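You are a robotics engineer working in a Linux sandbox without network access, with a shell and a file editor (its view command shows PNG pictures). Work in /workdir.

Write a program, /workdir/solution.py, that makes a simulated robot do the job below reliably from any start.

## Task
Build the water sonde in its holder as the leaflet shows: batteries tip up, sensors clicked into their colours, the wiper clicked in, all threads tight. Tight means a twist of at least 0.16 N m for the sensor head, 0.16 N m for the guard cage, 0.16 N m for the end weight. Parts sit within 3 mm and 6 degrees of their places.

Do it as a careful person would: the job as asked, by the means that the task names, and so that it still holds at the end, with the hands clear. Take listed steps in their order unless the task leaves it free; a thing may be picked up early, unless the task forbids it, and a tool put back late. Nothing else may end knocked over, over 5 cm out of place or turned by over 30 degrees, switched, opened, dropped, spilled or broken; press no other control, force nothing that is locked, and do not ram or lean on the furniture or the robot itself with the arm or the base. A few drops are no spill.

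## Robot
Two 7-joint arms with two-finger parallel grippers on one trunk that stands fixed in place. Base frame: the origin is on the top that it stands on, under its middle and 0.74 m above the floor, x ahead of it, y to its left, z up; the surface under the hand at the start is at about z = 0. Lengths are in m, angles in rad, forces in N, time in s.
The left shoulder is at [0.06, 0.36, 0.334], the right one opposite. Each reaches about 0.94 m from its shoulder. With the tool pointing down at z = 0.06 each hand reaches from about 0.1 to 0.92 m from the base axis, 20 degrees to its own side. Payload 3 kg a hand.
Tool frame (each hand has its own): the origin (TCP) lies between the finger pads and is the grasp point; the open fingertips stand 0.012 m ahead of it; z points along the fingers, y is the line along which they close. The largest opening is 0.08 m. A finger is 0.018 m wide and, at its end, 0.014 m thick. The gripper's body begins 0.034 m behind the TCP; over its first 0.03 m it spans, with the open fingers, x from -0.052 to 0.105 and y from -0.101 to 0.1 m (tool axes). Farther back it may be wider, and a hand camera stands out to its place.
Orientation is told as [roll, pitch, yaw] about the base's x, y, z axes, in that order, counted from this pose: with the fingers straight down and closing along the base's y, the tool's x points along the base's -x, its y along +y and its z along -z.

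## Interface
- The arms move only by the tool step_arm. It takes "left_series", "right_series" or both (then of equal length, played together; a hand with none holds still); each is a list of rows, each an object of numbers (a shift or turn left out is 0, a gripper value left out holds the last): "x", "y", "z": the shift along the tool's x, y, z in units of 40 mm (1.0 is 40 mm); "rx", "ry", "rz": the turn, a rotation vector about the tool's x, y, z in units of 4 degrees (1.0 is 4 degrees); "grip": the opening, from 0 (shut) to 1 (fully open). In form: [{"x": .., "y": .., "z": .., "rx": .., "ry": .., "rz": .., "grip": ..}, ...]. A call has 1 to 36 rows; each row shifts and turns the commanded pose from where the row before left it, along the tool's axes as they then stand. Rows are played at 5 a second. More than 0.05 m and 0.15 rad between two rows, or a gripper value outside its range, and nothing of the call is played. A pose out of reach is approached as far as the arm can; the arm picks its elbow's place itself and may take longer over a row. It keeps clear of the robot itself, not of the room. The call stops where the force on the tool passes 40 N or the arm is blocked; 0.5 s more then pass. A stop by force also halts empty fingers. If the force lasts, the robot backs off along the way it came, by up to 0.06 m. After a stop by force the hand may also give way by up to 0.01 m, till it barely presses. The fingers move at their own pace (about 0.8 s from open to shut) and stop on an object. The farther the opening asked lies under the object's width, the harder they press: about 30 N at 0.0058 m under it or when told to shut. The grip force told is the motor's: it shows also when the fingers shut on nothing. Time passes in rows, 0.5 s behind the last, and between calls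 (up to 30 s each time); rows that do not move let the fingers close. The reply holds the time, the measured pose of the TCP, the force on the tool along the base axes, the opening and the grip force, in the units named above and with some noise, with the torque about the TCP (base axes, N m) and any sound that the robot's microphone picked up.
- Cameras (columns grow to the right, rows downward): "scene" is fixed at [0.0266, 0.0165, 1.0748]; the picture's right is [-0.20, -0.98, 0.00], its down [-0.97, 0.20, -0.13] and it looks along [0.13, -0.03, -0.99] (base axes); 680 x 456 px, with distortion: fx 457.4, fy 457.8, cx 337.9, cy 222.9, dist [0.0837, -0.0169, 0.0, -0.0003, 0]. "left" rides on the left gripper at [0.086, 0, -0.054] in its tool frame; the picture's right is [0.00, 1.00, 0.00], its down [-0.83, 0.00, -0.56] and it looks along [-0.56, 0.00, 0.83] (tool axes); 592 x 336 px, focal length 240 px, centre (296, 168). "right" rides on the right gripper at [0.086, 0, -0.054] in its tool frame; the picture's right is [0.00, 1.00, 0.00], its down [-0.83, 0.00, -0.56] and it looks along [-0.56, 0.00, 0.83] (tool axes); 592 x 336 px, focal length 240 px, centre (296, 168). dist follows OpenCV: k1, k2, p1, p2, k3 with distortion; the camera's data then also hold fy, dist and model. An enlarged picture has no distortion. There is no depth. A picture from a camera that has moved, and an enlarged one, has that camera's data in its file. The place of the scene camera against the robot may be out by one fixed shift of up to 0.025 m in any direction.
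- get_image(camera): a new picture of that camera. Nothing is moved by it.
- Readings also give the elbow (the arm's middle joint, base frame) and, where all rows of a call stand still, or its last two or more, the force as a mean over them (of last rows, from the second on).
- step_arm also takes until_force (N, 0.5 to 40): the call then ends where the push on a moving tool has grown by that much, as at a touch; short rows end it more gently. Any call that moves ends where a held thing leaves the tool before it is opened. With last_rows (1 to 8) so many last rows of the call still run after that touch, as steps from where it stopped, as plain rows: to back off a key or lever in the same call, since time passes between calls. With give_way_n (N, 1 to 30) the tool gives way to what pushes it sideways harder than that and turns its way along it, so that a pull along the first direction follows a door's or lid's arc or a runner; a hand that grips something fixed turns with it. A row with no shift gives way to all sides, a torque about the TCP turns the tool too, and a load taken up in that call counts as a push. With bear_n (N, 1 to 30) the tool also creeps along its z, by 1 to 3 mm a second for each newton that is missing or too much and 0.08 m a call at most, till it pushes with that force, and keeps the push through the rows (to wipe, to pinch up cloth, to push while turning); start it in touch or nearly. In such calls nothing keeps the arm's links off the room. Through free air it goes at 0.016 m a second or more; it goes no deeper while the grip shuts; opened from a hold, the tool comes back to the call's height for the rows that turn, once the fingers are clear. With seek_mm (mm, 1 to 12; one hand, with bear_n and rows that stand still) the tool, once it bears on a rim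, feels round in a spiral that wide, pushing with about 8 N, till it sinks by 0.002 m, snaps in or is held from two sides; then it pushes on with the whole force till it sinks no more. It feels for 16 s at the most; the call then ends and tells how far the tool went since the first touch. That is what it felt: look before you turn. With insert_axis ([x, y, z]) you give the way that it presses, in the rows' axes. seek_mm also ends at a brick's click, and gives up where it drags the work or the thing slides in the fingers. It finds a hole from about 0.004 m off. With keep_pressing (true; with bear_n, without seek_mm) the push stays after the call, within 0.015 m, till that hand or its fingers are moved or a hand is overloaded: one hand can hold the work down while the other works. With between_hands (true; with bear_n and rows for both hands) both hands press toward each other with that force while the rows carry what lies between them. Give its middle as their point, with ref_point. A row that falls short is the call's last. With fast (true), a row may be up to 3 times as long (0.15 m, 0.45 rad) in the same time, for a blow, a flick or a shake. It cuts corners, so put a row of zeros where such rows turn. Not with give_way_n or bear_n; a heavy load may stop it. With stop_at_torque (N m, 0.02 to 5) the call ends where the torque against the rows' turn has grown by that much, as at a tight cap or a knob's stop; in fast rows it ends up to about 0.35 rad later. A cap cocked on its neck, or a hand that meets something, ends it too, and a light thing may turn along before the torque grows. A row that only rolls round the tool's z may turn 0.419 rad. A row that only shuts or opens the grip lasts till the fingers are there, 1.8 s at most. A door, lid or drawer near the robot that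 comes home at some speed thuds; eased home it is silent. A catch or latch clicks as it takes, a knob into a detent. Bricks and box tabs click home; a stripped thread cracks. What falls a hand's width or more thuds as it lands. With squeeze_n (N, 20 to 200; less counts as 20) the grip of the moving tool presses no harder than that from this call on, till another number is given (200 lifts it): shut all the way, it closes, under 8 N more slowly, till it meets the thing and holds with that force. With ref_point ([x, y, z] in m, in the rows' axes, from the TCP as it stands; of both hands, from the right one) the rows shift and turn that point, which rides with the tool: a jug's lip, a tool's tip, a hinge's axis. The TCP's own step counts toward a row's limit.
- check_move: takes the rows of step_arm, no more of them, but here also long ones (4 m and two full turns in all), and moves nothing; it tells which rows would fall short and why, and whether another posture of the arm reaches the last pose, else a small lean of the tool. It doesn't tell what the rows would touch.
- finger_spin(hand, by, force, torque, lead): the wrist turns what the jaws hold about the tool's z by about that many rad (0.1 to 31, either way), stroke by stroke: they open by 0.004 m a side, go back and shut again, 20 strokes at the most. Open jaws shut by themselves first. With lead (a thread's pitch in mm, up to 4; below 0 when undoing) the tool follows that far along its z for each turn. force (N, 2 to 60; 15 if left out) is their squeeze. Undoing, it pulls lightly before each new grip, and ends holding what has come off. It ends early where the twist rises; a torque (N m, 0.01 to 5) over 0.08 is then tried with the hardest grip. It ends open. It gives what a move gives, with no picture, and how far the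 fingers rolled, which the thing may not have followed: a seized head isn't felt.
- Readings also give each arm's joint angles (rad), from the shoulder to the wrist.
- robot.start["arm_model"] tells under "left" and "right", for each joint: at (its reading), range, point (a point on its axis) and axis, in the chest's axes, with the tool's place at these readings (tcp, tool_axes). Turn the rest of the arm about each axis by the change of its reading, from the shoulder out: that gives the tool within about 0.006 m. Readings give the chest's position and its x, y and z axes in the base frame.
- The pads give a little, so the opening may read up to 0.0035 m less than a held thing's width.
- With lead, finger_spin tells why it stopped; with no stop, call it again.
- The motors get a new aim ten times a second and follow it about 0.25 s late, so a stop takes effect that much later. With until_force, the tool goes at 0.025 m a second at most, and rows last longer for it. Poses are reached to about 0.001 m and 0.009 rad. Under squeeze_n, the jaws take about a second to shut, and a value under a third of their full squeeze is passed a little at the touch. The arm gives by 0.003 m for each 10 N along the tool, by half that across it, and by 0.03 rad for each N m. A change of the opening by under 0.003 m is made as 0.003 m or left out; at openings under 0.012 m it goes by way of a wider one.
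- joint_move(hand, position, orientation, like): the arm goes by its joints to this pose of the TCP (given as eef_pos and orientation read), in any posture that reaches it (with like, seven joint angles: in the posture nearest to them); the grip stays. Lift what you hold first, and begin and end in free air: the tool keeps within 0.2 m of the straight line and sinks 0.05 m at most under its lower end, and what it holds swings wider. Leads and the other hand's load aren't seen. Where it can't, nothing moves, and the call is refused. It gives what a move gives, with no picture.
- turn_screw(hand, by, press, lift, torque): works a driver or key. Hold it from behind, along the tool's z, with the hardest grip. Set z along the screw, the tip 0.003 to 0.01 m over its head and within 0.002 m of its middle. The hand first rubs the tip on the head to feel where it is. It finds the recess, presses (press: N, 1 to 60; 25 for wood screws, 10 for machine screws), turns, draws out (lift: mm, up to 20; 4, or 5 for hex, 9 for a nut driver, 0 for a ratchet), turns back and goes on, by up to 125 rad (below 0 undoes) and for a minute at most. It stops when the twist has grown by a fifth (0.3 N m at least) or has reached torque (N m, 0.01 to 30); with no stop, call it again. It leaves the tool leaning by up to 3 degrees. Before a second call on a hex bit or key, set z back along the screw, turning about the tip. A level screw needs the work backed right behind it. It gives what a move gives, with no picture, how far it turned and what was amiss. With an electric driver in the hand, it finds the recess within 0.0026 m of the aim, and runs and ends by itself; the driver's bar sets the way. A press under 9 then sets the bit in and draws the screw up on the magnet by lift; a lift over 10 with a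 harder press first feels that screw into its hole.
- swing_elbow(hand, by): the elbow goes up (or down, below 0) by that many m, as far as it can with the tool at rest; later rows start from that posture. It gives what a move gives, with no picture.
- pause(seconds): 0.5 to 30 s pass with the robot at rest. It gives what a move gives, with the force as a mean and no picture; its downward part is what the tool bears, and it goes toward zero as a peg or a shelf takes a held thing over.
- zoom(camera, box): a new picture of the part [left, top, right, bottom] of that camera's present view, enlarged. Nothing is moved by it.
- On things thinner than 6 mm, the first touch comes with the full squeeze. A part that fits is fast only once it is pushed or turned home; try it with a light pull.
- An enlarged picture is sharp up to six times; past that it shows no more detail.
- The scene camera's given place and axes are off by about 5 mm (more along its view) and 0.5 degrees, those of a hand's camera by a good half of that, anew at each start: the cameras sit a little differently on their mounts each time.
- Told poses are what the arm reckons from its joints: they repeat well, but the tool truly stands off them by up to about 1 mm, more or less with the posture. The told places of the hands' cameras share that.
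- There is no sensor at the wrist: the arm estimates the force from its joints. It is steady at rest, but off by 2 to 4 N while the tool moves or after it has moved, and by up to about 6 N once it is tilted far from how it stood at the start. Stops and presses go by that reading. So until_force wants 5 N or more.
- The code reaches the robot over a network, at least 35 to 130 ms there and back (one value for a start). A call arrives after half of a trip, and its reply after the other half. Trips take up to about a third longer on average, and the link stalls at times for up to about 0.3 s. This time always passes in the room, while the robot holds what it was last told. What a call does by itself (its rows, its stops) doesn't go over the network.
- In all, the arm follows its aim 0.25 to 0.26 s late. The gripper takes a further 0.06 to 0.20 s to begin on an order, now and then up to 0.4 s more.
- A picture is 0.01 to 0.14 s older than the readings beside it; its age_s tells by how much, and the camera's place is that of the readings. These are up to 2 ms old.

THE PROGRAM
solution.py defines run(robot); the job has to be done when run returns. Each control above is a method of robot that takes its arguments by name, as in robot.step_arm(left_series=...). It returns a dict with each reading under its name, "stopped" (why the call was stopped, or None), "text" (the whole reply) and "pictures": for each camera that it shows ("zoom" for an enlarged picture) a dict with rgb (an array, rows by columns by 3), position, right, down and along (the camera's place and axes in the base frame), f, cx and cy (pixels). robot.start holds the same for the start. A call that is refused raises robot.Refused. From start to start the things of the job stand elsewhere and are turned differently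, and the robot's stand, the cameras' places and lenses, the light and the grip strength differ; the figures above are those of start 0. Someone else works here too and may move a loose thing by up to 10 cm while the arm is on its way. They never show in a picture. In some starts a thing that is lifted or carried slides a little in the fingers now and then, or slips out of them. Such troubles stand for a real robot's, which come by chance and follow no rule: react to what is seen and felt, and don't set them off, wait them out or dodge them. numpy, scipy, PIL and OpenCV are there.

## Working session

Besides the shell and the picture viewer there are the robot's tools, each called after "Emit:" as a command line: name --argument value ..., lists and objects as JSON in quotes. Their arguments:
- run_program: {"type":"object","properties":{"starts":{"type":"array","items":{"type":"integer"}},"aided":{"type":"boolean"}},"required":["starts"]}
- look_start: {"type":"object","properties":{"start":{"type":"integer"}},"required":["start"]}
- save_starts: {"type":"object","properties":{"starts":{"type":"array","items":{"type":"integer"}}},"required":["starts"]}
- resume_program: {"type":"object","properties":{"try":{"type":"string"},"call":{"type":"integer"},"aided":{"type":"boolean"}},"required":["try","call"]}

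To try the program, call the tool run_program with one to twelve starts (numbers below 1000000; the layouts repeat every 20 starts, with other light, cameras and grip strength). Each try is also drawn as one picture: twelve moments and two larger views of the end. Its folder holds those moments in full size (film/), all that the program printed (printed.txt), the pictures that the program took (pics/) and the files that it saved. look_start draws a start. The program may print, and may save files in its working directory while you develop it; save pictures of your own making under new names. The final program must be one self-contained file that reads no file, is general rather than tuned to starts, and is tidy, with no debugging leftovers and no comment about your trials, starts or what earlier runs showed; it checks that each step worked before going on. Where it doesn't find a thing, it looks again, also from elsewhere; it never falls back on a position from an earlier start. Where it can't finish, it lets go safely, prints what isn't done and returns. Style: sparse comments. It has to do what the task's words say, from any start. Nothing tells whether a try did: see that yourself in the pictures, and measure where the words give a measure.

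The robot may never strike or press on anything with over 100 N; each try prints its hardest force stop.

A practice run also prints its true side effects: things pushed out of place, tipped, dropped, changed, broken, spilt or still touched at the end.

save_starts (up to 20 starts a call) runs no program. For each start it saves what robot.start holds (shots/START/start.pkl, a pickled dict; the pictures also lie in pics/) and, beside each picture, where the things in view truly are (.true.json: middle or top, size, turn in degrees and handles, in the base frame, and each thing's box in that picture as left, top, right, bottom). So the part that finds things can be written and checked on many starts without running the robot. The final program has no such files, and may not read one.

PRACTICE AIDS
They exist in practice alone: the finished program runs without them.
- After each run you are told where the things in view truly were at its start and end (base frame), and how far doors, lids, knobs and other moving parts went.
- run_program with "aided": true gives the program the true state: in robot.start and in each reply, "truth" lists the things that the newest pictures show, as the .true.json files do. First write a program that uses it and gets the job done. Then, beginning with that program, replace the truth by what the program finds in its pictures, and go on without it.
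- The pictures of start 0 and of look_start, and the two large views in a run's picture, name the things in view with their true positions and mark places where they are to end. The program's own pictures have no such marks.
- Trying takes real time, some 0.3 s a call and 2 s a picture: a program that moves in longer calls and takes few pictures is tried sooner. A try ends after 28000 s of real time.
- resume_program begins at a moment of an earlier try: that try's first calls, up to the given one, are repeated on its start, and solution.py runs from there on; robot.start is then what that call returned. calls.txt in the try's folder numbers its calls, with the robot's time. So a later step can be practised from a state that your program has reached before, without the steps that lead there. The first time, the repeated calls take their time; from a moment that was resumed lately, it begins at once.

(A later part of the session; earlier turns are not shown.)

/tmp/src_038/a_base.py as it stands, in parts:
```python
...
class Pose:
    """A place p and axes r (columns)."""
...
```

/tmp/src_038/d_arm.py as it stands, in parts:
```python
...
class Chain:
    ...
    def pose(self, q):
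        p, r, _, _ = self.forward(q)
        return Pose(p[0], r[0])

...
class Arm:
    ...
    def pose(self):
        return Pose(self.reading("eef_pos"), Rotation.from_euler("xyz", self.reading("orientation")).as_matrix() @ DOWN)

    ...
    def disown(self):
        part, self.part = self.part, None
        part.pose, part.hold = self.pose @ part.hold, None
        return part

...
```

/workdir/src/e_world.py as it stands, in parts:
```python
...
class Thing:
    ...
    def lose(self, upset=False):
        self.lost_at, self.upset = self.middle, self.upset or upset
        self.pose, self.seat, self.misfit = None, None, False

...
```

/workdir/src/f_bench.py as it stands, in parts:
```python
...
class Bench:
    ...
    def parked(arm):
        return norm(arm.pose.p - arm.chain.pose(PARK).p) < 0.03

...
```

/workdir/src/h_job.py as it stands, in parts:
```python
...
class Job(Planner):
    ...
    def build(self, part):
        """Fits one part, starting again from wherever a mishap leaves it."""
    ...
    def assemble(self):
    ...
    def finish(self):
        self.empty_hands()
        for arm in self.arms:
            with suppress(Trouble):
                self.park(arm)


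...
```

```bash
cd /workdir && cat src/d_arm.py; cat dev/build.py dev/hooks.py dev/resume.py dev/x_drop.py dev/x_skew.py
```

```text
# ---------------------------------------------------------------- the arms' geometry

class Chain:
    """Kinematics of one arm, for many postures at once."""

    def __init__(self, model, chest):
        self.at = np.array(model["at"])
        self.low, self.high = np.array(model["range"]).T
        self.points, self.axes = np.array(model["point"]) + chest, unit(np.array(model["axis"]))
        self.tcp = np.array(model["tcp"]) + chest
        self.tool = Rotation.from_matrix(np.array(model["tool_axes"]).T).as_matrix()
        self.crosses = np.array([np.cross(np.eye(3), axis) for axis in self.axes])
        self.shoulder = self.points[0]

    def forward(self, q):
        """The tool's place and axes, and each joint's point and axis."""
        change = np.atleast_2d(q) - self.at
        r, shift = np.eye(3)[None], np.zeros((len(change), 3))
        points, axes = np.empty((2, len(change), 7, 3))
        for j, cross in enumerate(self.crosses):
            points[:, j], axes[:, j] = r @ self.points[j] + shift, r @ self.axes[j]
            t = change[:, j, None, None]
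            r = r @ (np.eye(3) + np.sin(t) * cross + (1 - np.cos(t)) * (cross @ cross))
            shift = points[:, j] - r @ self.points[j]
        return r @ self.tcp + shift, r @ self.tool, points, axes

    def pose(self, q):
        p, r, _, _ = self.forward(q)
        return Pose(p[0], r[0])

    def solve(self, poses, q, rounds=8, wrap=False):
        """Postures near q for these poses, and which of them are sound."""
        goal_p, goal_r = np.array([pose.p for pose in poses]), np.array([pose.r for pose in poses])
        q = np.array(np.broadcast_to(q, (len(poses), 7)))
        low, high = self.low + 0.02, self.high - 0.02
        for _ in range(rounds):
            p, r, points, axes = self.forward(q)
            error = np.hstack([goal_p - p, 0.4 * rotvec(goal_r @ r.transpose(0, 2, 1))])
            rates = np.concatenate([np.cross(axes, p[:, None] - points), 0.4 * axes], 2)
            step = (rates @ np.linalg.solve(rates.transpose(0, 2, 1) @ rates + 1e-4 * np.eye(6), error[..., None]))[..., 0]
            q += step / np.maximum(abs(step).max(1, keepdims=True) / 0.5, 1)
            q[:, :6] = np.clip(q[:, :6], low[:6], high[:6])
        if wrap:
            middle = (low[6] + high[6]) / 2
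            q[:, 6] = (q[:, 6] - middle + np.pi) % (2 * np.pi) - np.pi + middle
        return q, (np.linalg.norm(error, axis=1) < 1e-3) & (self.room(q) > 0.06)

    def room(self, q):
        return np.minimum(q - self.low, self.high - q).min(-1)

    def postures(self, poses, swivels=(0.0, 0.7, -0.7, 1.4, -1.4)):
        """Sound postures for the poses with the elbow in several places, and the index of each one's pose."""
        index = np.repeat(np.arange(len(poses)), len(swivels))
        swivel = np.tile(swivels, len(poses))
        wrist = np.array([pose(-0.2 * Z) for pose in poses])[index] - self.shoulder
        q = np.tile([0.0, 0.3, 0.0, 2.2, 0.0, 0.7, 0.0], (len(index), 1))
        q[:, 0], q[:, 2] = np.arctan2(wrist[:, 1], wrist[:, 0]) * self.axes[0, 2] - 0.8 * swivel, swivel
        _, r, _, axes = self.forward(q)
        goal = np.array([pose.r[:, 1] for pose in poses])[index]
        q[:, 6] = np.arctan2((np.cross(r[:, :, 1], goal) * axes[:, 6]).sum(1), (r[:, :, 1] * goal).sum(1))
        q, sound = self.solve([poses[k] for k in index], q, 14, wrap=True)
        return q[sound], index[sound]

    def strain(self, q):
        """A cost for awkward postures."""
        return 0.25 * abs(q[..., 2]) + 0.15 * abs(q[..., 4]) + 4 * np.maximum(0.3 - self.room(q), 0)

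    def balls(self, q):
        """The tool's place and axes, and the centres of the balls that enclose the links."""
        p, r, points, axes = self.forward(q)
        upper, elbow, wrist, last, along = points[:, 2], points[:, 3], points[:, 4], points[:, 6], r[:, :, 2]
        fore = axes[:, 4] * np.sign(((wrist - elbow) * axes[:, 4]).sum(1, keepdims=True))
        centres = [points[:, 0] + (upper - points[:, 0]) * t for t in (0.4, 0.6, 0.8)]
        centres += [elbow + axes[:, 3] * t for t in (-0.06, 0, 0.06)]
        centres += [wrist - fore * t for t in (0.31, 0.25, 0.19)]
        centres += [wrist - fore * t + axes[:, 5] * s for t in (0.13, 0.07) for s in (-0.06, 0, 0.06)]
        centres += [wrist + axes[:, 5] * s for s in (-0.065, 0, 0.065)]
        centres += [last - along * t for t in (0.15, 0.11, 0.07, 0.035)]
        return p, r, np.stack(centres, 1)


BALL_RADII = np.array([72] * 3 + [68] * 3 + [66] * 3 + [48] * 6 + [58] * 3 + [52, 52, 50, 50]) * MM
FOREARM, OPEN = 9, 0.08
HAND_BODY = [Box((-32, -102, -150), (32, 102, -34), "any"), Box((-53, -22, -80), (0, 22, -34), "any"),
             Box((0, -25, -110), (106, 25, -34), "any")]
POST = [Drum(0, 45, 51, "any"), Drum(45, 90, 42, "any"), Box((-90, -29, 88), (77, 29, 110), "any"),
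        Drum(110, 780, 15, "any"), Box((-20, -50, 690), (50, 50, 780), "any")]
ARM_BASE = [Drum(0, 150, 78, "any"), Box((-160, -100, 0), (0, 100, 140), "any"), Drum(150, 250, 70, "any")]


def hand_solids(opening):
    half = opening / 2 / MM
    fingers = [Box((-9, s * half, -8), (9, s * (half + 14), 12), "any") for s in (-1, 1)]
    fingers += [Box((-10, s * (half + 3), -26), (10, s * (half + 25), -8), "any") for s in (-1, 1)]
    return fingers + [Box((-12, -half - 30, -34), (12, half + 30, -26), "any")] + HAND_BODY


def skin_of(solids, step):
    return np.vstack([solid.skin(step) for solid in solids])


def ball_skins(centres, radii):
    k = np.arange(60) + 0.5
    z = 1 - k / 30
    sphere = np.stack([np.sqrt(1 - z * z) * np.cos(2.4 * k), np.sqrt(1 - z * z) * np.sin(2.4 * k), z], 1)
    return centres[:, None] + np.reshape(radii, (-1, 1, 1)) * sphere


def hand_slack(p, r, opening, points):
    """For each tool pose, the least room between the hand and the points, beyond what each piece must keep."""
    solids = hand_solids(opening)
    centres, halves = (np.float32([getattr(s, name) for s in solids]) for name in ("centre", "half"))
    keep = np.array([0.001] * 4 + [0.003] + [0.006] * len(HAND_BODY))
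    slack = np.full(len(p), 0.06)
    for at in range(0, len(p), 12):
        here = slice(at, at + 12)
        near = points[((points > p[here].min(0) - 0.19) & (points < p[here].max(0) + 0.19)).all(1)]
        if len(near):
            local = np.float32(r[here].transpose(0, 2, 1) @ (near[None] - p[here, None]).transpose(0, 2, 1))
            for centre, half, margin in zip(centres, halves, keep):
                out = np.maximum(abs(local - centre[:, None]) - half[:, None], 0)
                slack[here] = np.minimum(slack[here], np.sqrt((out * out).sum(1).min(1)) - margin)
    return slack


def foot_slack(p, r, opening, shoulder):
    """For each tool pose, the room beyond what the robot itself keeps between a hand and the foot of either arm."""
    finger = opening / 2 / MM + 8
    spots = np.array([(0, finger, 0), (0, -finger, 0), (0, 80, -53), (0, -80, -53), (0, 0, -68), (91, 0, -63)]) * MM
    x, y, z = np.moveaxis(p[:, None] + spots @ r.transpose(0, 2, 1), 2, 0)
    apart = np.linalg.norm([x - shoulder[0], abs(y) - abs(shoulder[1]), z - np.clip(z, 0.061, 0.118)], axis=0)
    return (apart - np.array([121.5, 121.5, 131, 131, 163, 124.5]) * MM).min(1)


class Obstacles:
    """What one arm has to keep clear of, as points."""

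    def __init__(self, chain, points):
        base = np.vstack([skin_of(ARM_BASE, 0.02), Drum(260, 400, 100, "any").skin(0.02)]) + chain.shoulder * [1, 1, 0]
        self.chain, self.points = chain, np.vstack([points, base])
        self.others, self.all = cKDTree(points), cKDTree(self.points)

    def slack(self, q, opening, load=None, floor=0.0):
        """For each posture, the room to spare; below 0 it is too close. The load is in the tool's frame."""
        p, r, balls = self.chain.balls(q)
        gaps = np.hstack([self.others.query(balls[:, :FOREARM], distance_upper_bound=0.15)[0],
                          self.all.query(balls[:, FOREARM:], distance_upper_bound=0.15)[0]])
        slack = (np.minimum(gaps, balls[:, :, 2]) - BALL_RADII).min(1) - 0.008
        slack = np.minimum(slack, foot_slack(p, r, opening, self.chain.shoulder))
        low = skin_of(hand_solids(opening), 1.0)
        if load is not None:
            carried = p[:, None] + load @ r.transpose(0, 2, 1)
            slack = np.minimum(slack, self.all.query(carried, distance_upper_bound=0.07)[0].min(1) - 0.005)
            low = np.vstack([low, load])
        heights = (p[:, 2, None] + r[:, 2] @ low.T).min(1) - floor
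        slack = np.minimum(slack, np.where(heights < 0, heights, np.inf))
        live = slack > -0.005
        slack[live] = np.minimum(slack[live], hand_slack(p[live], r[live], opening, self.points))
        return slack

    def follow(self, q, ways, opening, load=None):
        """Takes each posture through its way, a list of poses. Returns the last postures and the least slacks."""
        slack, q = np.full(len(q), np.inf), np.array(q)
        for poses in zip(*ways):
            live = np.flatnonzero(slack > 0)
            if len(live):
                q[live], sound = self.chain.solve([poses[k] for k in live], q[live], 5)
                slack[live] = np.minimum(slack[live], np.where(sound, self.slack(q[live], opening, load), -1))
        return q, slack

    def stops(self, start, goal, tight):
        """Postures worth passing through between these two."""
        nodes, shifts = [], [Z * rise for rise in (0.05, 0.12, 0.22)]
        shifts += [0.07 * side + Z * rise for side in circle(6) for rise in (0.03, 0.16)] * tight
        for q in (start, goal, (start + goal) / 2):
            shifted, sound = self.chain.solve([self.chain.pose(q).moved(shift) for shift in shifts], q, 10)
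            nodes += list(shifted[sound])
        for first, roll in itertools.product(np.linspace(start[0], goal[0], 4), (start[6], goal[6])):
            nodes += [np.array([first, lean, 0, bend, 0, np.pi - lean - bend, roll]) for lean, bend in ((-0.55, 2.45), (-0.1, 2.0))]
        return np.array(nodes)

    def route(self, start, goal, opening, load, blocked=()):
        """Postures from start to goal between which the joints can move evenly, or None. Wide berths come first."""
        chain, both = self.chain, np.array([start, goal])
        ends, end_slacks = chain.forward(both)[0], self.slack(both, opening, load)
        solid = np.vstack([skin_of(hand_solids(opening), 1.0)] + ([] if load is None else [load]))
        floor = min([0.09] + [chain.pose(q)(solid)[:, 2].min() - 0.012 for q in both])

        def free(q, growth, berth):
            apart = np.linalg.norm(chain.forward(q)[0][:, None] - ends, axis=2)
            roomy = self.slack(q, opening, load, floor) >= np.minimum((end_slacks + growth * apart).min(1), berth) - 0.003
            return roomy & np.all([abs(q - posture)[:, :4].max(1) > 0.06 for posture in blocked], 0)

        def passable(a, b, *rule):
            t = np.linspace(0, 1, 3 + int((abs(b - a) * [14, 14, 10, 12, 6, 6, 4]).max() * 1.6))[:, None]
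            q = a + (b - a) * t
            p = chain.forward(q)[0]
            if np.linalg.norm(p - p[0] - (p[-1] - p[0]) * t, axis=1).max() > 0.17 or p[:, 2].min() < p[[0, -1], 2].min() - 0.04:
                return False
            return all(free(q[k::3], *rule).all() for k in (1, 2, 0))

        for tight, rule in ((False, (0.15, 0.025)), (True, (0.08, 0.015)), (True, (0.0, 0.004))):
            nodes = self.stops(start, goal, tight)
            nodes = np.vstack([both, nodes[free(nodes, *rule)]])
            costs = abs(nodes[:, None] - nodes).max(2) + 0.7
            checked = set()
            for _ in range(200):
                total, before = dijkstra(costs, indices=0, return_predecessors=True)
                if not np.isfinite(total[1]):
                    break
                way = [1]
                while way[0] != 0:
                    way.insert(0, before[way[0]])
                for leg in zip(way, way[1:]):
                    if leg not in checked and not passable(nodes[leg[0]], nodes[leg[1]], *rule):
                        costs[leg] = np.inf
                        break
                    checked.add(leg)
                else:
                    return list(nodes[way[1:]])
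        return None


# ---------------------------------------------------------------- driving an arm

class Slipped(Trouble):
    """The held part is gone."""


class Refused(Trouble):
    """The robot would not make a move."""


class Blocked(Trouble):
    """An arm cannot get to a posture on its route."""

    def __init__(self, posture):
        super().__init__("the way is blocked")
        self.posture = posture


class Arm:
    def __init__(self, link, name):
        self.link, self.name = link, name
        self.chain = Chain(link.model[name], np.array(link.readings["chest position"]))
        self.aim = self.pose
        self.mount, self.tint = Pose(np.zeros(3)), None
        self.part = self.way = None
        self.dead_ends = []      # postures that led nowhere, and how far round them each joint is to stay

    def reading(self, what):
        return np.array(self.link.readings[f"{self.name}_{what}"], float)

    @property
    def pose(self):
        return Pose(self.reading("eef_pos"), Rotation.from_euler("xyz", self.reading("orientation")).as_matrix() @ DOWN)

    @property
    def q(self):
        return self.reading("joint angles")

    @property
    def width(self):
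        return float(self.reading("width"))

    @property
    def load(self):
        return None if self.part is None else self.part.hold(self.part.kind.skin[::3])

    def skin(self, q=None, opening=None):
        """Points on the arm, the hand and what it holds."""
        p, r, balls = self.chain.balls(self.q if q is None else q)
        axis = self.chain.forward(self.q if q is None else q)[3][0, 1]
        centres = np.vstack([balls[0], self.chain.shoulder + np.outer([-0.06, 0, 0.06], axis)])
        solids = hand_solids(self.width if opening is None else opening)
        hand = [skin_of(solids[:5], 0.005), skin_of(solids[5:], 0.012)] + ([] if self.part is None else [self.load])
        return np.vstack([ball_skins(centres, np.append(BALL_RADII, [0.075] * 3)).reshape(-1, 3),
                          skin_of(ARM_BASE, 0.02) + self.chain.shoulder * [1, 1, 0], Pose(p[0], r[0])(np.vstack(hand))])

    def command(self, control, aim, **arguments):
        """Runs a control that moves this arm and keeps track of the commanded pose."""
        reply = self.link.call(control, **arguments)
        pose = self.pose
        free = norm(self.reading("force")) < 7
        astray = free and (norm(pose.p - aim.p) > 0.003 or norm(rotvec(pose.r.T @ aim.r)) > 0.03)
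        self.aim = pose if reply["stopped"] or astray else aim
        for arm in self.link.arms:
            if arm.part is not None and ("left the tool" in (reply["stopped"] or "") or arm.width < 0.004):
                part = arm.disown()
< truncated lines 292-308 >
...(whole / count)
        for done in range(0, count, 33):
            aim, rows = self.aim, []
            for _ in range(min(33, count - done)):
                row = np.append(shift @ aim.r / 0.04, np.degrees(whole / count) / 4)
                rows.append(dict(zip(("x", "y", "z", "rx", "ry", "rz"), row.tolist())))
                aim = Pose(aim.p + shift, aim.r @ spin)
            reply = self.rows(rows + [{"x": 0.0}] * rest, aim, **options)
            if reply["stopped"]:
                break
        return reply

    def go(self, goal, step=0.02, **options):
        """Goes straight to a pose through free air."""
        for _ in range(2):
            reply = self.move(goal, step, **options)
            if norm(self.pose.p - goal.p) < 0.004:
                return
            if norm(self.reading("force")) > 8:
                break
        raise Trouble(f"the {self.name} hand did not get there: {reply['stopped'] or 'out of reach'}")

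    def settle(self, goal):
        """Trims the place to a fraction of a millimetre."""
        for _ in range(3):
            error = goal.p - self.pose.p
            if norm(error - goal.axis * (error @ goal.axis)) < 0.0004 and norm(error) < 0.001:
                break
            self.move(self.aim.moved(0.8 * error))

    def roll(self, by, **options):
        count = max(1, int(np.ceil(abs(by) / 0.3)))
        return self.rows([{"rz": float(np.degrees(by / count) / 4)}] * count, self.aim @ upright(0 * Z, by), **options)

    def spin(self, by, **options):
        reply = self.command("finger_spin", self.aim, hand=self.name, by=by, **options)
        self.aim = self.pose
        return reply

    def close(self, squeeze=200):
        self.rows([{"grip": 0.0}] + [{"x": 0.0}] * 2, squeeze_n=squeeze)

    def open(self, opening):
        for _ in range(2):
            if abs(self.width - opening) > 0.0025:
                self.rows([{"grip": float(np.clip(opening / OPEN, 0, 1))}, {"x": 0.0}], squeeze_n=200)
        if abs(self.width - min(opening, OPEN)) > 0.0045:
            raise Trouble(f"the {self.name} fingers are stuck")

    def swing_to(self, q, halvings=4):
        """Moves the joints evenly to a posture. Close to the other arm, where that is refused, it goes in short straight pieces."""
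        goal = self.chain.pose(q)
        try:
            self.command("joint_move", goal, hand=self.name, position=goal.p.tolist(), like=q.tolist(),
                         orientation=Rotation.from_matrix(goal.r @ DOWN).as_euler("xyz").tolist())
        except Refused:
            if halvings and (norm(goal.p - self.pose.p) > 0.07 or norm(rotvec(goal.r.T @ self.pose.r)) > 0.4):
                self.swing_to((self.q + q) / 2, halvings - 1)
                self.swing_to(q, halvings - 1)
            else:
                self.move(goal)
        if norm(self.pose.p - goal.p) > 0.01:
            raise Blocked(q)

    def look(self, points):
        """A picture from the hand's camera, enlarged round these points."""
        whole = self.link.hand_view(self.name, self.pose)
        pixels = np.clip(whole.project(points), 0, whole.size)
        low, high = pixels.min(0) - 8, pixels.max(0) + 8
        half = whole.size / 2 * np.clip(((high - low) / whole.size).max(), 0.2, 1)
        middle = np.clip((low + high) / 2, half, whole.size - half)
        return self.zoom(np.append(middle - half, middle + half))

    def zoom(self, box):
        reply = self.link.call("zoom", camera=self.name, box=np.round(box).astype(int).tolist())
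        return self.view_of(reply["pictures"]["zoom"])

    def view_of(self, picture):
        view = View.of(picture)
        view.eye = view.eye @ self.mount
        if self.tint is not None:
            view.tint = self.tint
        fingers = hand_solids(self.width)[:5]
        view.screens.append((fingers, self.pose))
        for solid in fingers[:4]:
            view.hide(self.pose(solid.skin(1.0)), 0.002)
        return view


class Link:
    """The robot's controls and its latest readings."""

    def __init__(self, robot):
        self.robot, self.readings = robot, robot.start
        self.model = robot.start["arm_model"]
        self.cameras = {name: View.of(robot.start["pictures"][name]) for name in HANDS}
        self.arms = [Arm(self, name) for name in HANDS]
        self.mounts = {arm.name: arm.pose.inverse() @ self.cameras[arm.name].eye for arm in self.arms}

    def call(self, control, **arguments):
        try:
            reply = getattr(self.robot, control)(**arguments)
        except self.robot.Refused as refusal:
            raise Refused(str(refusal)) from None
        if "left_eef_pos" in reply:
            self.readings = reply
        return reply

    def hand_view(self, name, pose):
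        """The geometry of a hand camera's view with the tool at that pose."""
        first = self.cameras[name]
        return View(first.rgb, pose @ self.mounts[name], first.f, first.centre)
import glob,sys
s=''.join(open(f).read() for f in sorted(glob.glob('/workdir/src/[a-z]_*.py')))
for extra in sys.argv[1:]:
    if ':' in extra:
        run,n=extra.split(':'); s+=f"\nSTATE = {sorted(glob.glob(f'/workdir/runs/{run}/state_{int(n):04d}_*'))[0]!r}\n"+open('/workdir/dev/resume.py').read()
    else: s+=open(f'/workdir/dev/{extra}.py').read()
open('/workdir/solution.py','w').write(s); compile(s,'s','exec'); print(len(s.splitlines()),'lines')


# ================= dev hooks =================
import pickle, time, functools, traceback
np.set_printoptions(precision=1, suppress=True, linewidth=200)
_LOG = open('log.txt', 'w'); _FITS = open('fits.pkl', 'wb'); _S = dict(n=0, depth=0, truth=None, pic=0, job=None)
_KN = {'battery housing':HOUSING,'green battery':BATTERY,'drying capsule':CAPSULE,'sensor head':HEAD,'acidity sensor':SENSORS[0],'conductivity sensor':SENSORS[1],'oxygen sensor':SENSORS[2],'turbidity sensor':SENSORS[3],'wiper':WIPER,'guard cage':CAGE,'end weight':WEIGHT}
def _log(*a):
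    j = _S['job']; print(f"[{_S['n']} {j.link.readings['clock'] if j else 0:.0f}s]", *a, file=_LOG, flush=True)
_call = Link.call
def _spy(self, control, **a):
    try: r = _call(self, control, **a)
    except Refused as e: _log('REFUSED', control, str(e)[:200], np.array(a.get('position', 0)) * 1e3, np.array(a.get('like', 0))); raise
    _S['n'] += 1
    if control == 'zoom': _S['truth'] = r.get('truth'); _S['pic'] += 1
    elif control != 'pause':
        h = a.get('hand') or ('left' if 'left_series' in a else 'right')
        rows = a.get(h + '_series', [])
        if r['stopped'] or r.get('heard') or any('rz' in x and len(x) == 1 and x['rz'] > 0 for x in rows) or control == 'finger_spin':
            _log('   ', h[0], control, len(rows), {k: v for k, v in a.items() if k in ('until_force','seek_mm','stop_at_torque')} or '', 'p', np.array(r[h+'_eef_pos'])*1e3, 'F', np.array(r[h+'_force']), 'Mz', r[h+'_moment'][2], 'q7', r[h+'_joint angles'][6], 'w', r[h+'_width'], 'g', r[h+'_grip_force'], (r['stopped'] or '').replace('the force on the tool changed by as much as','TOUCH').replace('stopped in ','')[:60], r.get('heard') or '', r.get('fingers rolled', ''))
    return r
Link.call = _spy
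def _terr(kind, pose):
    T = [x for x in _S['truth'] or [] if _KN.get(x['name']) is kind]
    if not T: return ''
    m = pose(kind.middle); x = min(T, key=lambda x: norm(m - x['centre']))
    return f"err {(m - x['centre'])*1e3} tilt {np.degrees(angle(pose.axis, Z)):.1f}/{x['tilt']} yaw {np.degrees(pose.yaw):.0f}/{x['yaw']:.0f}"
def _kname(kind): return next((k for k, v in _KN.items() if v is kind), 'holder')
_fit = fit_edges
def fit_edges(views, kind, pose, slack, frame=None, **k):
    r = _fit(views, kind, pose, slack, frame, **k)
    if not _S.get('quiet'):
        _log('  fit', _S['pic'], _kname(kind), f'{r[1]:.2f} moved', (r[0](kind.middle) - pose(kind.middle))*1e3, _terr(kind, r[0])); _dump(views, kind, pose, r[0])
    else: _S['quiet'].append(round(r[1], 2))
    return r
def _dump(views, kind, before, after, **k):
    names = {id(kk.bodies): n for n, kk in _KN.items()}
    pickle.dump(dict(pic=_S['pic'], kind=_kname(kind), before=(before.p, before.r), after=(after.p, after.r), truth=_S['truth'], **k,
        views=[(v.eye.p, v.eye.r, v.f, v.centre, [([(type(s).__name__, s.centre, s.half) for s in so], p.p, p.r) for so, p in v.screens]) for v in views]), _FITS); _FITS.flush()
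_held = fit_held
def fit_held(views, kind, tool, b, *w):
    _S['quiet'] = [0]
    try: h = _held(views, kind, tool, b, *w)
    finally: sh = _S.pop('quiet')[1:]
    _log('  held', _S['pic'], _kname(kind), sh[0], max(sh), sh.index(max(sh)), 'hold', h.p*1e3, 'd', (h.p - b.p)*1e3, 'deg', np.degrees(rotvec(h.r @ b.r.T)), _terr(kind, tool @ h))
    _dump(views, kind, tool @ b, tool @ h, tool=(tool.p, tool.r))
    return h
def _wrap(cls, name, show=None):
    f = getattr(cls, name)
    @functools.wraps(f)
    def g(self, *a, **k):
        t = time.process_time(); arg = ' '.join(getattr(x, 'name', '') for x in a).strip()
        if show is None: _log(name, arg)
        try: r = f(self, *a, **k)
        except Trouble as e:
            if not getattr(e, 'seen', 0): _log('!! TROUBLE in', name, ':', e); e.seen = 1
            raise
        if show: _log(' ', name, arg, show(r), f'cpu {time.process_time()-t:.1f}')
        return r
    setattr(cls, name, g)
def _way(w): return f"{w.arm.name} end {w.end.p*1e3} yaw {np.degrees(np.arctan2(-w.end.r[1,0],-w.end.r[0,0])):.0f} cost {w.cost:.2f} q {w.q}"
for _n in 'build search survey calibrate hand_over screw unscrew finish put_down find_on_thread'.split(): _wrap(Job, _n)
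_wrap(Job, 'touch_top', lambda r: f'high {r*1e3:.1f}')
for _n in 'fetch insert'.split(): _wrap(Job, _n, False)
_wrap(Job, 'plan_pick', lambda r: _way(r[0]) + str(r[1]))
_wrap(Job, 'plan_strokes', lambda r: _way(r[0]) + f' sweep {r[1]:.1f}')
_wrap(Job, 'plan_handover', lambda r: _way(r[1]) + f' giver {r[0]}')
_wrap(World, 'best', lambda r: f'{r[0]:.2f} ' + ('' if r[1] is None else f'{r[1].p*1e3} up {r[1].axis[2]:.0f}'))
_measure = World.measure
def _m(self, view, part):
    _S['quiet'] = [0]; before = part.pose
    try: pose = _measure(self, view, part)
    finally: sh = _S.pop('quiet')[1:]
    if pose is None: _log('  measure', _S['pic'], part.name, 'NONE', max(sh, default=0))
    else:
        _log('  best', part.name, '1.00', pose.p * 1e3, 'up', round(pose.axis[2]))
        _log('  fit', _S['pic'], _kname(part.kind), f'{max(sh):.2f} moved', (pose(part.kind.middle) - before(part.kind.middle)) * 1e3, _terr(part.kind, pose))
    _dump([view], part.kind, before, pose or before)
    return pose
World.measure = _m
_init = Job.__init__
def _i(self, robot): _init(self, robot); _S['job'] = self
Job.__init__ = _i
_prep = Job.prepare
def _p(self):
    _prep(self)
    pickle.dump(([(None if t.pose is None else (t.pose.p, t.pose.r), t.kind.length, t.name) for t in self.world.things], self.link.model, [a.q for a in self.arms]), open('world.pkl', 'wb'))
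Job.prepare = _p
_KINDS = [HOLDER, HOUSING, CAPSULE, BATTERY, HEAD, *SENSORS, WIPER, CAGE, WEIGHT, *BLOCKS, LEAFLET]
_CLS = {c.__name__: c for c in (Pose, Thing, World, Way, Arm, Link, Chain, View, Job)}
class _P(pickle.Pickler):
    def persistent_id(self, o):
        if isinstance(o, Kind): return ('kind', [k is o for k in _KINDS].index(True))
        if isinstance(o, type) and o in _CLS.values(): return ('cls', o.__name__)
        if o is _S.get('robot'): return ('robot', 0) if o is not None else None
        if o is _S['job'].link.readings: return ('readings', 0)
class _U(pickle.Unpickler):
    def persistent_load(self, i): return {'kind': lambda: _KINDS[i[1]], 'cls': lambda: _CLS[i[1]], 'robot': lambda: _S['robot'], 'readings': lambda: _S['robot'].start}[i[0]]()
def _save(tag):
    j = _S['job']; rgb = {k: (v.rgb, v.hidden) for k, v in j.link.cameras.items()}
    for v in j.link.cameras.values(): v.rgb, v.hidden = np.zeros(v.rgb.shape, 'u1')[:1, :1], None
    _P(open(f"state_{_S['n']:04d}_{tag.replace(' ', '_')}.pkl", 'wb')).dump((j, {k: v[0].shape for k, v in rgb.items()}))
    for k, v in j.link.cameras.items(): v.rgb, v.hidden = rgb[k]
def _load(path):
    j, shapes = _U(open(path, 'rb')).load(); _S['job'] = j; _S['n'] = int(path.split('state_')[1][:4])
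    for k, v in j.link.cameras.items(): v.rgb = np.zeros(shapes[k], 'u1')
    return j
def _saving(name):
    f = getattr(Job, name)
    def g(self, *a, **k):
        _save(name + '_' + next(x.name for x in a if isinstance(x, Thing))); return f(self, *a, **k)
    setattr(Job, name, g)
for _n in ('build', 'insert', 'screw'): _saving(_n)
_run = run
def run(robot):
    _S['robot'] = robot
    try: _run(robot)
    except Exception: _log(traceback.format_exc()); raise
    finally: _log('END cpu', round(time.process_time()))

# ================= dev resume =================
def _resume(robot):
    job = _load(STATE)
    try: (EXPERIMENT if 'EXPERIMENT' in globals() else Job.assemble)(job)
    except Trouble as t: print('Stopped', t)
    if 'EXPERIMENT' not in globals(): job.finish(); print([p.name for p in job.world.parts if not p.built])
_run = _resume

# ================= dev: injected drops =================
_D = dict(plan=None)
def _drop_plan(job):
    if _D['plan'] is None:
        rng = np.random.default_rng(int(job.link.robot.start['pictures']['left']['rgb'].astype(int).sum()))
        names = ['battery housing', 'drying capsule', 'battery', 'sensor head', 'red sensor', 'white sensor', 'wiper', 'guard cage', 'end weight']
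        _D['plan'] = {n: (rng.choice(WHEN), rng.uniform(0.02, 0.09)) for n in rng.choice(names, COUNT, replace=False)}
        _log('DROP PLAN', _D['plan']); print('drops', {str(k): str(v[0]) for k, v in _D['plan'].items()})
    return _D['plan']
def _drop(arm, when):
    p = _drop_plan(_S['job']).get(arm.part.name) if arm.part else None
    if p and p[0] == when:
        del _D['plan'][arm.part.name]
        if when == 'lift': arm.move(arm.aim.moved(Z * p[1]), 0.012)
        _log('DROP', arm.part.name, when, arm.pose.p * 1e3)
        arm.link.call('step_arm', **{arm.name + '_series': [{'grip': min(1, (arm.width + 0.006) / OPEN)}, {'x': 0.0}, {'x': 0.0}]})
        arm.close()
_leave = Job.leave
def _l(arm):
    if arm.way is not None and arm.way.hold is not None and arm.way.seat is None: _drop(arm, 'lift')
    _leave(arm)
Job.leave = staticmethod(_l)
_swing = Arm.swing_to
def _sw(self, q, halvings=4):
    if self.part and _drop_plan(_S['job']).get(self.part.name, [0])[0] == 'carry':
        _swing(self, self.q + (q - self.q) * _D['plan'][self.part.name][1] * 8, halvings); _drop(self, 'carry')
    _swing(self, q, halvings)
Arm.swing_to = _sw
_gauge = Job.gauge
def _g(self, arm, part, *a): _drop(arm, 'over'); _gauge(self, arm, part, *a)
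Job.gauge = _g
WHEN, COUNT = ['lift', 'lift', 'lift', 'carry', 'carry', 'over'], 3

def EXPERIMENT(job):
    job.link.readings = job.link.robot.start
    for a in job.arms: a.aim = a.pose
    part = job.world.wiper
    part.lose(upset=True)
    job.build(part)
```

```bash
cd /workdir && cat dev/lg.sh; ls runs/042_start315 | grep state | tail -12; ls runs/042_start310 | grep state | tail -5; ls runs/042_start311 | grep state | tail -5; ls runs/042_start316 | grep state | tail -5; grep -n "DROP" runs/042_start31[0156]/log.txt | cut -c1-200
```

```text
#!/bin/bash
# lg.sh run from-pattern lines : compact log
f=/workdir/runs/$1/log.txt
n=$(grep -n -m1 "$2" $f | cut -d: -f1)
tail -n +$n $f | python3 -c "
import sys,re
run=[]
for l in sys.stdin:
    m=re.search(r'step_arm 1  p.* Mz (\S+) q7',l)
    if m: run.append(m.group(1)); continue
    if run: print('      steps Mz',*run); run=[]
    l=re.sub(r'\s+',' ',l); l=re.sub(r'\((left|right) hand\): ','',l); l=l.replace('was asked; the commanded pose now','').replace('step_arm ','').replace(\"{'until_force': \",'uf').replace(\"{'stop_at_torque': \",'tq').replace('the torque grew by the amount asked; the','TORQUE')
    l=re.sub(r' cpu \S+','',l)
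    print(l[:${4:-170}])
" | grep -v "${5:-^$}" | head -${3:-60}
state_0249_insert_battery.pkl
state_0353_insert_battery.pkl
state_0371_build_battery.pkl
state_0379_insert_battery.pkl
state_0397_build_battery.pkl
state_0405_insert_battery.pkl
state_0421_build_battery.pkl
state_0429_insert_battery.pkl
state_0446_build_sensor_head.pkl
state_0454_insert_sensor_head.pkl
state_0467_screw_sensor_head.pkl
state_0513_build_red_sensor.pkl
state_0499_build_guard_cage.pkl
state_0529_insert_guard_cage.pkl
state_0541_screw_guard_cage.pkl
state_0586_build_end_weight.pkl
state_0595_insert_end_weight.pkl
state_0375_build_red_sensor.pkl
state_0410_insert_red_sensor.pkl
state_0430_build_wiper.pkl
state_0461_insert_wiper.pkl
state_0481_build_guard_cage.pkl
state_0268_insert_sensor_head.pkl
state_0282_screw_sensor_head.pkl
state_0326_build_red_sensor.pkl
state_0354_insert_red_sensor.pkl
state_0394_insert_red_sensor.pkl
runs/042_start310/log.txt:40:[83 130s] DROP PLAN {np.str_('end weight'): (np.str_('carry'), 0.05587078462635464), np.str_('red sensor'): (np.str_('lift'), 0.06792707841454008), np.str_('white sensor')
runs/042_start310/log.txt:132:[302 528s] DROP red sensor lift [ 243.  -328.   121.1]
runs/042_start310/log.txt:182:[409 736s] DROP white sensor lift [ 300.8 -320.5  141.7]
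runs/042_start310/log.txt:242:[596 1098s] DROP end weight carry [539.   47.6 234.3]
runs/042_start311/log.txt:45:[83 149s] DROP PLAN {np.str_('red sensor'): (np.str_('lift'), 0.04353238274663879), np.str_('guard cage'): (np.str_('carry'), 0.050428215737555245), np.str_('drying capsul
runs/042_start311/log.txt:57:[111 191s] DROP drying capsule over [ 380.4 -100.5  161.2]
runs/042_start311/log.txt:183:[384 782s] DROP red sensor lift [ 228.2 -352.3   98.5]
runs/042_start311/log.txt:219:[491 995s] DROP guard cage carry [529.7 -66.  219.3]
runs/042_start315/log.txt:52:[91 169s] DROP PLAN {np.str_('end weight'): (np.str_('lift'), 0.06891556824349628), np.str_('battery'): (np.str_('carry'), 0.06223333227740767), np.str_('guard cage'): (np
runs/042_start315/log.txt:86:[167 315s] DROP battery carry [433.  109.6 132.9]
runs/042_start316/log.txt:49:[104 163s] DROP PLAN {np.str_('red sensor'): (np.str_('lift'), 0.04454616243449286), np.str_('sensor head'): (np.str_('lift'), 0.037488247901426325), np.str_('end weight')
runs/042_start316/log.txt:117:[250 406s] DROP sensor head lift [225.   10.2  76.9]
runs/042_start316/log.txt:147:[334 576s] DROP red sensor lift [ 425.6 -217.9   97.6]
```

```bash
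cd /workdir && cat src/b_shapes.py | sed -n 60,151p
```

```text
        points, along = [], []
        for k, direction in enumerate(np.eye(3)):
            run = np.linspace(-0.75, 0.75, int(np.clip(self.half[k] / MM / 2, 2, 14)))[:, None] * direction
            for corner in itertools.product((-1.0, 1.0), repeat=2):
                points.append(self.centre + self.half * (np.insert(corner, k, 0) + run))
                along.append(np.tile(direction, (len(run), 1)))
        return np.vstack(points), np.vstack(along)

    def skin(self, step):
        points = np.stack(np.meshgrid(*[spaced(-h, h, step) for h in self.half]), -1).reshape(-1, 3)
        return points[(abs(points) > self.half - 1e-9).any(1)] + self.centre


def spaced(low, high, step):
    return np.linspace(low, high, 1 + int(np.ceil(abs(high - low) / step)))


def cast(solids, eye, rays, shrink=0.0):
    """How far each ray gets, and the index of the solid that it meets (-1 for none)."""
    rays = np.where(abs(rays) < 1e-9, 1e-9, rays)
    depth, index = np.full(len(rays), np.inf), np.full(len(rays), -1)
    for k, solid in enumerate(solids):
        near, far = solid.span(eye, rays, shrink)
        hit = (near < far) & (near > 0) & (near < depth)
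        depth[hit], index[hit] = near[hit], k
    return depth, index


@dataclass(eq=False)
class Kind:
    """A sort of thing. Its frame stands in its foot, with z along it. Figures in mm."""
    solids: list
    length: float
    cue: str                 # the colour that a search starts from
    period: float = 0.0      # turn about z after which it looks the same; 0: round
    grip: float = 0.0        # where the TCP is when it is held from its top
    sides: tuple = ()        # where it can be held when it lies
    lying: tuple = ()        # heights of its axis at foot and top when it lies
    stands: tuple = (1,)     # 1: it can stand on its foot, -1: on its top

    def __post_init__(self):
        self.length, self.grip = self.length * MM, self.grip * MM
        self.bodies = [s for s in self.solids if not s.mark]
        self.skin = np.vstack([s.skin(0.006 if s.half.max() < 0.045 else 0.01) for s in self.bodies])
        self.middle, self.slim = Z * self.length / 2, self.width(0, self.length) < 0.02
        self.size = float(np.linalg.norm(self.skin - self.middle, axis=1).max())
        self.step = float(np.clip(max(min(s.half[:2].max() for s in self.bodies[:2]) / 4.5, self.size / 18), 0.003, 0.009))

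    def width(self, low, high):
        """The largest diameter between two heights."""
        drums = [s for s in self.bodies if isinstance(s, Drum)]
        return 2 * max([s.half[0] for s in drums if abs(s.centre[2] - (low + high) / 2) < s.half[2] + abs(high - low) / 2],
                       default=0.0)


def sensor(colour, length):
    solids = [Drum(1, 12, 3.7, "any"), Drum(12, 28, 6.05, "plain"), Drum(28, length, 6.05, colour),
              Drum(length, length, 3.3, "any", sharp=False)]
    return Kind(solids, length, colour, grip=length - 4, sides=(20,), lying=(6, 6))


SENSOR_COLOURS = ("red", "yellow", "green", "white")
CELL_HOLES, SENSOR_HOLES, RINGS = circle(4) * 15.4, circle(4) * 16.6, 59.3

HOLDER = Kind([Box((-49.1, -59.8, 0), (49.1, 59.8, 9.5), "grey")]
              + [Box((s * 26, -33.15, 9.5), (s * 33.15, 33.15, 20.85), "black") for s in (-1, 1)]
              + [Box((-33.15, s * 26, 9.5), (33.15, s * 33.15, 20.85), "black") for s in (-1, 1)], 21, "grey", np.pi)
HOUSING = Kind([Box((-24.15, -24.15, 0), (24.15, 24.15, 14.4), "black"), Drum(14.4, 62.7, 29, "blue"),
                Drum(62.7, 74, 25.75, "black"), Drum(74, 74, 4.55, "black")]
               + [Drum(74, 74, 7.3, "black", at) for at in CELL_HOLES],
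               74, "blue", np.pi / 2, grip=54, sides=(28,), lying=(29, 29), stands=(1, -1))
CAPSULE = Kind([Drum(0, 52, 4.2, "orange"), Drum(52, 61.2, 7.2, "orange")],
               61, "orange", grip=61, sides=(16,), lying=(4, 7.3), stands=(1, -1))
BATTERY = Kind([Drum(0, 36.5, 7, "green"), Drum(36.5, 49.5, 7, "white")],
               50, "green", grip=48, sides=(11,), lying=(7, 7), stands=(1, -1))
HEAD = Kind([Drum(0, 46.6, 29, "blue"), Drum(46.6, 58, 25.6, "black")]
            + [Drum(RINGS, RINGS, 8, colour, at) for at, colour in zip(SENSOR_HOLES, SENSOR_COLOURS)]
            + [Drum(RINGS, RINGS, 5, "black", at) for at in SENSOR_HOLES],
            58, "blue", 2 * np.pi, grip=40, sides=(12,), lying=(29, 29), stands=(1, -1))
SENSORS = [sensor(colour, length) for colour, length in zip(SENSOR_COLOURS, (53, 61, 69, 77))]
WIPER = Kind([Drum(0, 11, 3.76, "white"), Drum(11, 82, 5.08, "white"), Drum(82, 94, 6.7, "black"),
              Box((-22, -2.5, 82), (22, 2.5, 86), "black")] + [Box((s * 10, -2, 78), (s * 21, 2, 82), "yellow") for s in (-1, 1)],
             94, "black", np.pi, grip=95, sides=(40, 25, 55, 70, 12), lying=(4.8, 7))
CAGE = Kind([Drum(0, 18, 29, "black"), Drum(18, 80.5, 29, "any", sharp=False), Drum(80.5, 98.5, 29, "black")],
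            98.5, "black", grip=94, sides=(10,), lying=(29, 29))
WEIGHT = Kind([Drum(0, 7.7, 25.5, "any"), Drum(7.7, 17.7, 29.2, "any"), Drum(17.7, 17.7, 27, "white", sharp=False)],
              20, "white", grip=21.5, sides=(-5,), lying=(29.2, 29.2), stands=(1, -1))
BLOCKS = [Kind([Box((-68, -48, 0), (68, 48, top), "any"), Box((-68, -48, top), (68, 48, top + 0.1), "plain", sharp=False)],
               top, "plain", np.pi) for top in (23, 29)]
HOLE_FLOOR = 5 * MM
LEAFLET = Kind([Box((0, -220, 0), (1, 220, 282), "white")], 282, "white")
LEAFLET_LEAN = turn(Y * np.radians(20))
```

```bash
cd /workdir && dev/lg.sh 042_start310 "DROP end weight" 14 200; echo; dev/lg.sh 042_start311 "DROP guard cage" 14 200; echo;  dev/lg.sh 042_start316 "DROP red sensor" 40 200; grep -n "^ *59[4-9]\|^ *60[0-3]" runs/042_start310/calls.txt | cut -c1-160
```

```text
[596 1098s] DROP end weight carry [539. 47.6 234.3] 
[597 1100s] l 3 p [538.7 47.5 234.4] F [ 0.1 1. -2. ] Mz 0.23 q7 -0.613 w 0.0634 g 0.1 thud 
[598 1101s] !! TROUBLE in insert : the end weight left the left hand 
[598 1101s] find_on_thread end weight 
[598 1101s] search end weight 
[601 1104s] best end weight 0.36 [547.6 55.7 0. ] up 1 
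[604 1108s] best end weight 0.38 [543.4 62.8 0. ] up 1 
[604 1108s] survey 
[620 1125s] best block 0.93 [361.1 68.8 0. ] up 1 
[620 1125s] best block 0.83 [ 275.6 -369.9 0. ] up 1 
[620 1125s] best end weight 0.49 [550.2 79.8 0. ] up 1 
[620 1125s] best end weight 0.49 [550.2 79.8 0. ] up 1 
[640 1154s] best end weight 0.49 [550.2 79.8 0. ] up 1 
[640 1154s] best end weight 0.49 [550.2 79.8 0. ] up 1 

[491 995s] DROP guard cage carry [529.7 -66. 219.3] 
[492 997s] l 3 p [529.4 -66.2 219.7] F [ 1.7 -2.6 -1.7] Mz -0.14 q7 -1.262 w 0.0633 g 0.1 thud 
[493 998s] !! TROUBLE in hand_over : the guard cage left the left hand 
[493 998s] find_on_thread guard cage 
[493 998s] search guard cage 
[500 1014s] best guard cage 0.78 [568. -67.8 29. ] up 0 
[500 1014s] !! TROUBLE in plan_pick : no hand can get at the guard cage 
[500 1014s] find_on_thread guard cage 
[500 1014s] search guard cage 
[500 1014s] survey 
[540 1067s] best block 0.97 [370.3 181.7 0. ] up 1 
[540 1067s] best block 0.93 [ 265.1 -383.5 0. ] up 1 
[540 1067s] best guard cage 0.77 [ 530.5 -160. 29. ] up 0 
[540 1067s] best end weight 0.91 [ 337.5 -253.8 0. ] up 1 

[334 576s] DROP red sensor lift [ 425.6 -217.9 97.6] 
[336 579s] !! TROUBLE in fetch : the red sensor left the left hand 
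[338 582s] find_on_thread red sensor 
[338 582s] search red sensor 
[346 598s] best red sensor 0.84 [ 431.5 -216.9 5. ] up 1 
[346 598s] plan_pick red sensor right end [ 428.9 -218.4 54. ] yaw 30 cost 0.53 q [ 0.4 -0.1 0. 2.7 0. 0.5 -0.2](0.003, (0, 0, 0), 0.02) 
[350 607s] best red sensor 1.00 [ 429.1 -219.5 5. ] up 1 
[350 607s] fit 63 acidity sensor 0.74 moved [-2.4 -2. 0. ] err [ 0.2 0. -0.5] tilt 1.1/11 yaw -0/-106 
[357 620s] held 64 acidity sensor 0.44 0.56 1 hold [-2.5 -0.2 48.3] d [-0.1 -0.2 -0.7] deg [ 0.1 -0.1 0. ] err [ 0. -0.5 0.5] tilt 0.2/10 yaw 137/2 
[357 620s] fit 64 sensor head 0.75 moved [ 0.1 -0. 0. ] err [ 0.4 -0.7 0.4] tilt 0.0/0 yaw -28/-28 
[360 624s] held 65 acidity sensor 0.52 0.69 3 hold [-2.3 0.1 48.1] d [ 0.1 0.1 -0.9] deg [-0.1 0.1 0. ] err [-0.3 -0.4 1.2] tilt 0.3/10 yaw 137/2 
[360 624s] fit 65 sensor head 0.82 moved [-0.5 0.2 0. ] err [-0.1 -0.5 0.4] tilt 0.0/0 yaw -28/-28 
[362 626s] r 8 uf8} p [396.9 39.8 176.6] F [-0.9 -0.2 0.7] Mz 0.15 q7 -1.529 w 0.0111 g 31.2 row 5 TOUCH  
[364 627s] held 66 acidity sensor 0.57 0.72 3 hold [-2.1 0. 48.3] d [ 0.3 0. -0.7] deg [-0. 0.4 0. ] err [-0.3 -0.5 0.8] tilt 0.6/10 yaw 137/2 
[364 627s] fit 66 sensor head 0.84 moved [ 0.2 -0. 0. ] err [ 0.2 -0.5 0.4] tilt 0.0/0 yaw -28/-29 
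[367 631s] r 8 uf8} p [397.3 39.5 176.7] F [-0.6 1.1 0.8] Mz 0.12 q7 -1.546 w 0.0111 g 30.8 row 5 TOUCH  
[370 634s] r 8 uf8} p [398.7 38.7 176.6] F [ 0. -0.7 -0.1] Mz 0.29 q7 -1.539 w 0.0111 g 31.4 row 5 TOUCH  
[373 638s] r 8 uf8} p [396. 41.1 176.1] F [ 1.5 -0.8 0.7] Mz 0.07 q7 -1.534 w 0.0111 g 30.5 row 6 TOUCH  
[379 643s] r 8 uf8} p [395.6 38.9 176.4] F [0.3 0.7 0.7] Mz 0.17 q7 -1.543 w 0.0111 g 31.2 row 4 TOUCH  
[385 649s] r 8 uf8} p [399. 40.7 176.6] F [ 0.8 -1. -1. ] Mz 0.22 q7 -1.536 w 0.0111 g 30.8 row 6 TOUCH  
[389 653s] r 8 uf8} p [400.4 36.2 175.6] F [1.4 0.5 0.1] Mz 0.05 q7 -1.546 w 0.0111 g 30.9 row 5 TOUCH  
[392 657s] r 7 uf8} p [394. 43.4 175.2] F [-0.6 0.6 0.4] Mz 0.1 q7 -1.531 w 0.0111 g 30.9 row 6 TOUCH  
[393 658s] !! TROUBLE in insert : the red sensor does not go in 
[397 661s] held 67 acidity sensor 0.49 0.56 3 hold [-1.9 -0. 48.5] d [ 0.5 -0. -0.5] deg [ 0. 0.5 -0. ] err [-2.1 1.3 -0.8] tilt 0.4/18 yaw 152/16 
[397 661s] fit 67 sensor head 0.74 moved [ 0.5 -0.2 0. ] err [ 0.6 -0.7 0.4] tilt 0.0/0 yaw -28/-29 
[400 664s] held 68 acidity sensor 0.45 0.45 0 hold [-2.2 0. 48.3] d [ 0.2 0. -0.7] deg [ 0. 0.3 -0. ] err [-1.9 1.2 -0.7] tilt 0.2/17 yaw 152/16 
[400 664s] fit 68 sensor head 0.80 moved [-0.4 -0.1 0. ] err [ 0.2 -0.8 0.4] tilt 0.0/0 yaw -28/-29 
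[402 667s] r 8 uf8} p [397.9 39.6 174.9] F [ 1.4 -1.3 -0.5] Mz 0.11 q7 -1.787 w 0.0111 g 31.0 row 6 TOUCH  
[404 668s] held 69 acidity sensor 0.48 0.48 0 hold [-1.9 -0. 48.7] d [ 0.5 -0. -0.3] deg [ 0. 0.5 -0. ] err [-2.1 1. -1. ] tilt 0.2/18 yaw 152/16 
[404 668s] fit 69 sensor head 0.78 moved [0. 0.2 0. ] err [ 0.3 -0.6 0.4] tilt 0.0/0 yaw -28/-29 
[407 672s] r 7 uf8} p [397.6 40.2 174.7] F [ 1. -0.4 -0.3] Mz 0.11 q7 -1.785 w 0.0111 g 30.8 row 5 TOUCH  
[410 676s] r 7 uf8} p [399.3 39.3 165.5] F [ 1.4 -2.4 0.8] Mz 0.14 q7 -1.794 w 0.0111 g 31.4 row 7 TOUCH  
[417 687s] !! TROUBLE in touch_top : the red sensor is not in its seat 
[417 687s] find_on_thread red sensor 
[417 687s] search red sensor 
[417 687s] survey 
[450 734s] REFUSED joint_move it found no way there; nothing moved [ 416.1 -633. 613.6] [-1. -0.4 0.3 1.8 0. 1.6 -1.6] 
[458 742s] best block 0.93 [388.7 324.2 0. ] up 1 
[458 742s] best block 0.90 [ 452.5 -268.1 0. ] up 1 
[458 742s] best guard cage 0.82 [413.8 -38.8 29. ] up 0 
594:594 1094.7 s step_arm
595:595 1096.8 s step_arm
596:596 1098.3 s joint_move
597:597 1099.7 s step_arm
598:598 1101.4 s step_arm
599:599 1103.2 s joint_move
600:600 1104.3 s pause
601:601 1104.4 s zoom
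602:602 1106.9 s joint_move
603:603 1108.0 s pause
```

```bash
cd /workdir && cat > dev/x_lost.py <<'EOF'

def EXPERIMENT(job):
    job.link.readings = job.link.robot.start
    w = job.world
    if not hasattr(w, 'capsule_home'): w.capsule_home = None
    part = next(p for p in w.parts if p.name in STATE.replace('_', ' ') and not p.built)
    for a in job.arms:
        a.aim = a.pose; a.way = None
        if a.part is not None: a.disown()
    arm = min(job.arms, key=lambda a: job.parked(a))
    part.pose = Pose(arm.pose.p - Z * 0.02); part.lose(upset=True)
    job.build(part)
    if ALL: job.assemble(); job.finish()
ALL = False
EOF
python3 dev/build.py hooks x_lost 042_start310:586
```

```text
2207 lines
```

Emit:
resume_program --try "042_start310" --call 598 --aided true

```text
start 310: the program ran to its end; ended at 1225 s after 63 calls; force stops 0; side effects: none; picture: runs/043_start310/film.png
truly, at the start (base frame, m): battery housing middle [0.181, 0.063, 0.037], turned 97.0 degrees; green battery middle [0.33, 0.178, 0.025], turned -33.0 degrees; green battery middle [0.477, 0.117, 0.025], turned 59.0 degrees; green battery middle [0.614, 0.188, 0.025], turned 86.0 degrees; green battery middle [0.393, 0.248, 0.025], turned 111.0 degrees; drying capsule middle [0.337, 0.026, 0.036], turned -119.0 degrees; sensor head middle [0.302, -0.22, 0.029], turned 14.0 degrees; acidity sensor middle [0.246, -0.326, 0.032], turned -88.0 degrees; conductivity sensor middle [0.304, -0.369, 0.036], turned -88.0 degrees; oxygen sensor middle [0.248, -0.371, 0.04], turned -88.0 degrees; turbidity sensor middle [0.302, -0.324, 0.044], turned -88.0 degrees; wiper middle [0.443, -0.319, 0.006], turned -165.0 degrees; guard cage middle [0.477, -0.514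, 0.029], turned 60.0 degrees; end weight middle [0.489, -0.016, 0.01], turned 111.0 degrees; leaflet middle [0.679, -0.122, 0.133], turned -95.0 degrees; cell block middle [0.359, 0.065, 0.012], turned -119.0 degrees
truly, at the end (base frame, m): battery housing middle [0.38, -0.1, 0.045], turned 91.0 degrees; green battery middle [0.381, -0.116, 0.073], turned 32.0 degrees; green battery middle [0.365, -0.101, 0.073], turned 119.0 degrees; green battery middle [0.395, -0.1, 0.073], turned -126.0 degrees; sensor head middle [0.38, -0.1, 0.099], turned 47.0 degrees; acidity sensor middle [0.391, -0.088, 0.144], turned -85.0 degrees; conductivity sensor middle [0.368, -0.089, 0.148], turned 35.0 degrees; oxygen sensor middle [0.369, -0.112, 0.152], turned -7.0 degrees; turbidity sensor middle [0.392, -0.111, 0.156], turned -146.0 degrees; wiper middle [0.38, -0.1, 0.166], turned -112.0 degrees; guard cage middle [0.38, -0.1, 0.165], turned -178.0 degrees; end weight middle [0.38, -0.1, 0.218], turned 110.0 degrees; cell block middle [0.359, 0.065, 0.012], turned -119.0 degrees; leaflet middle [0.679, -0.122, 0.133], turned -95.0 degrees; sensor block middle [0.276, -0.37, 0.015], turned -88.0 degrees
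```

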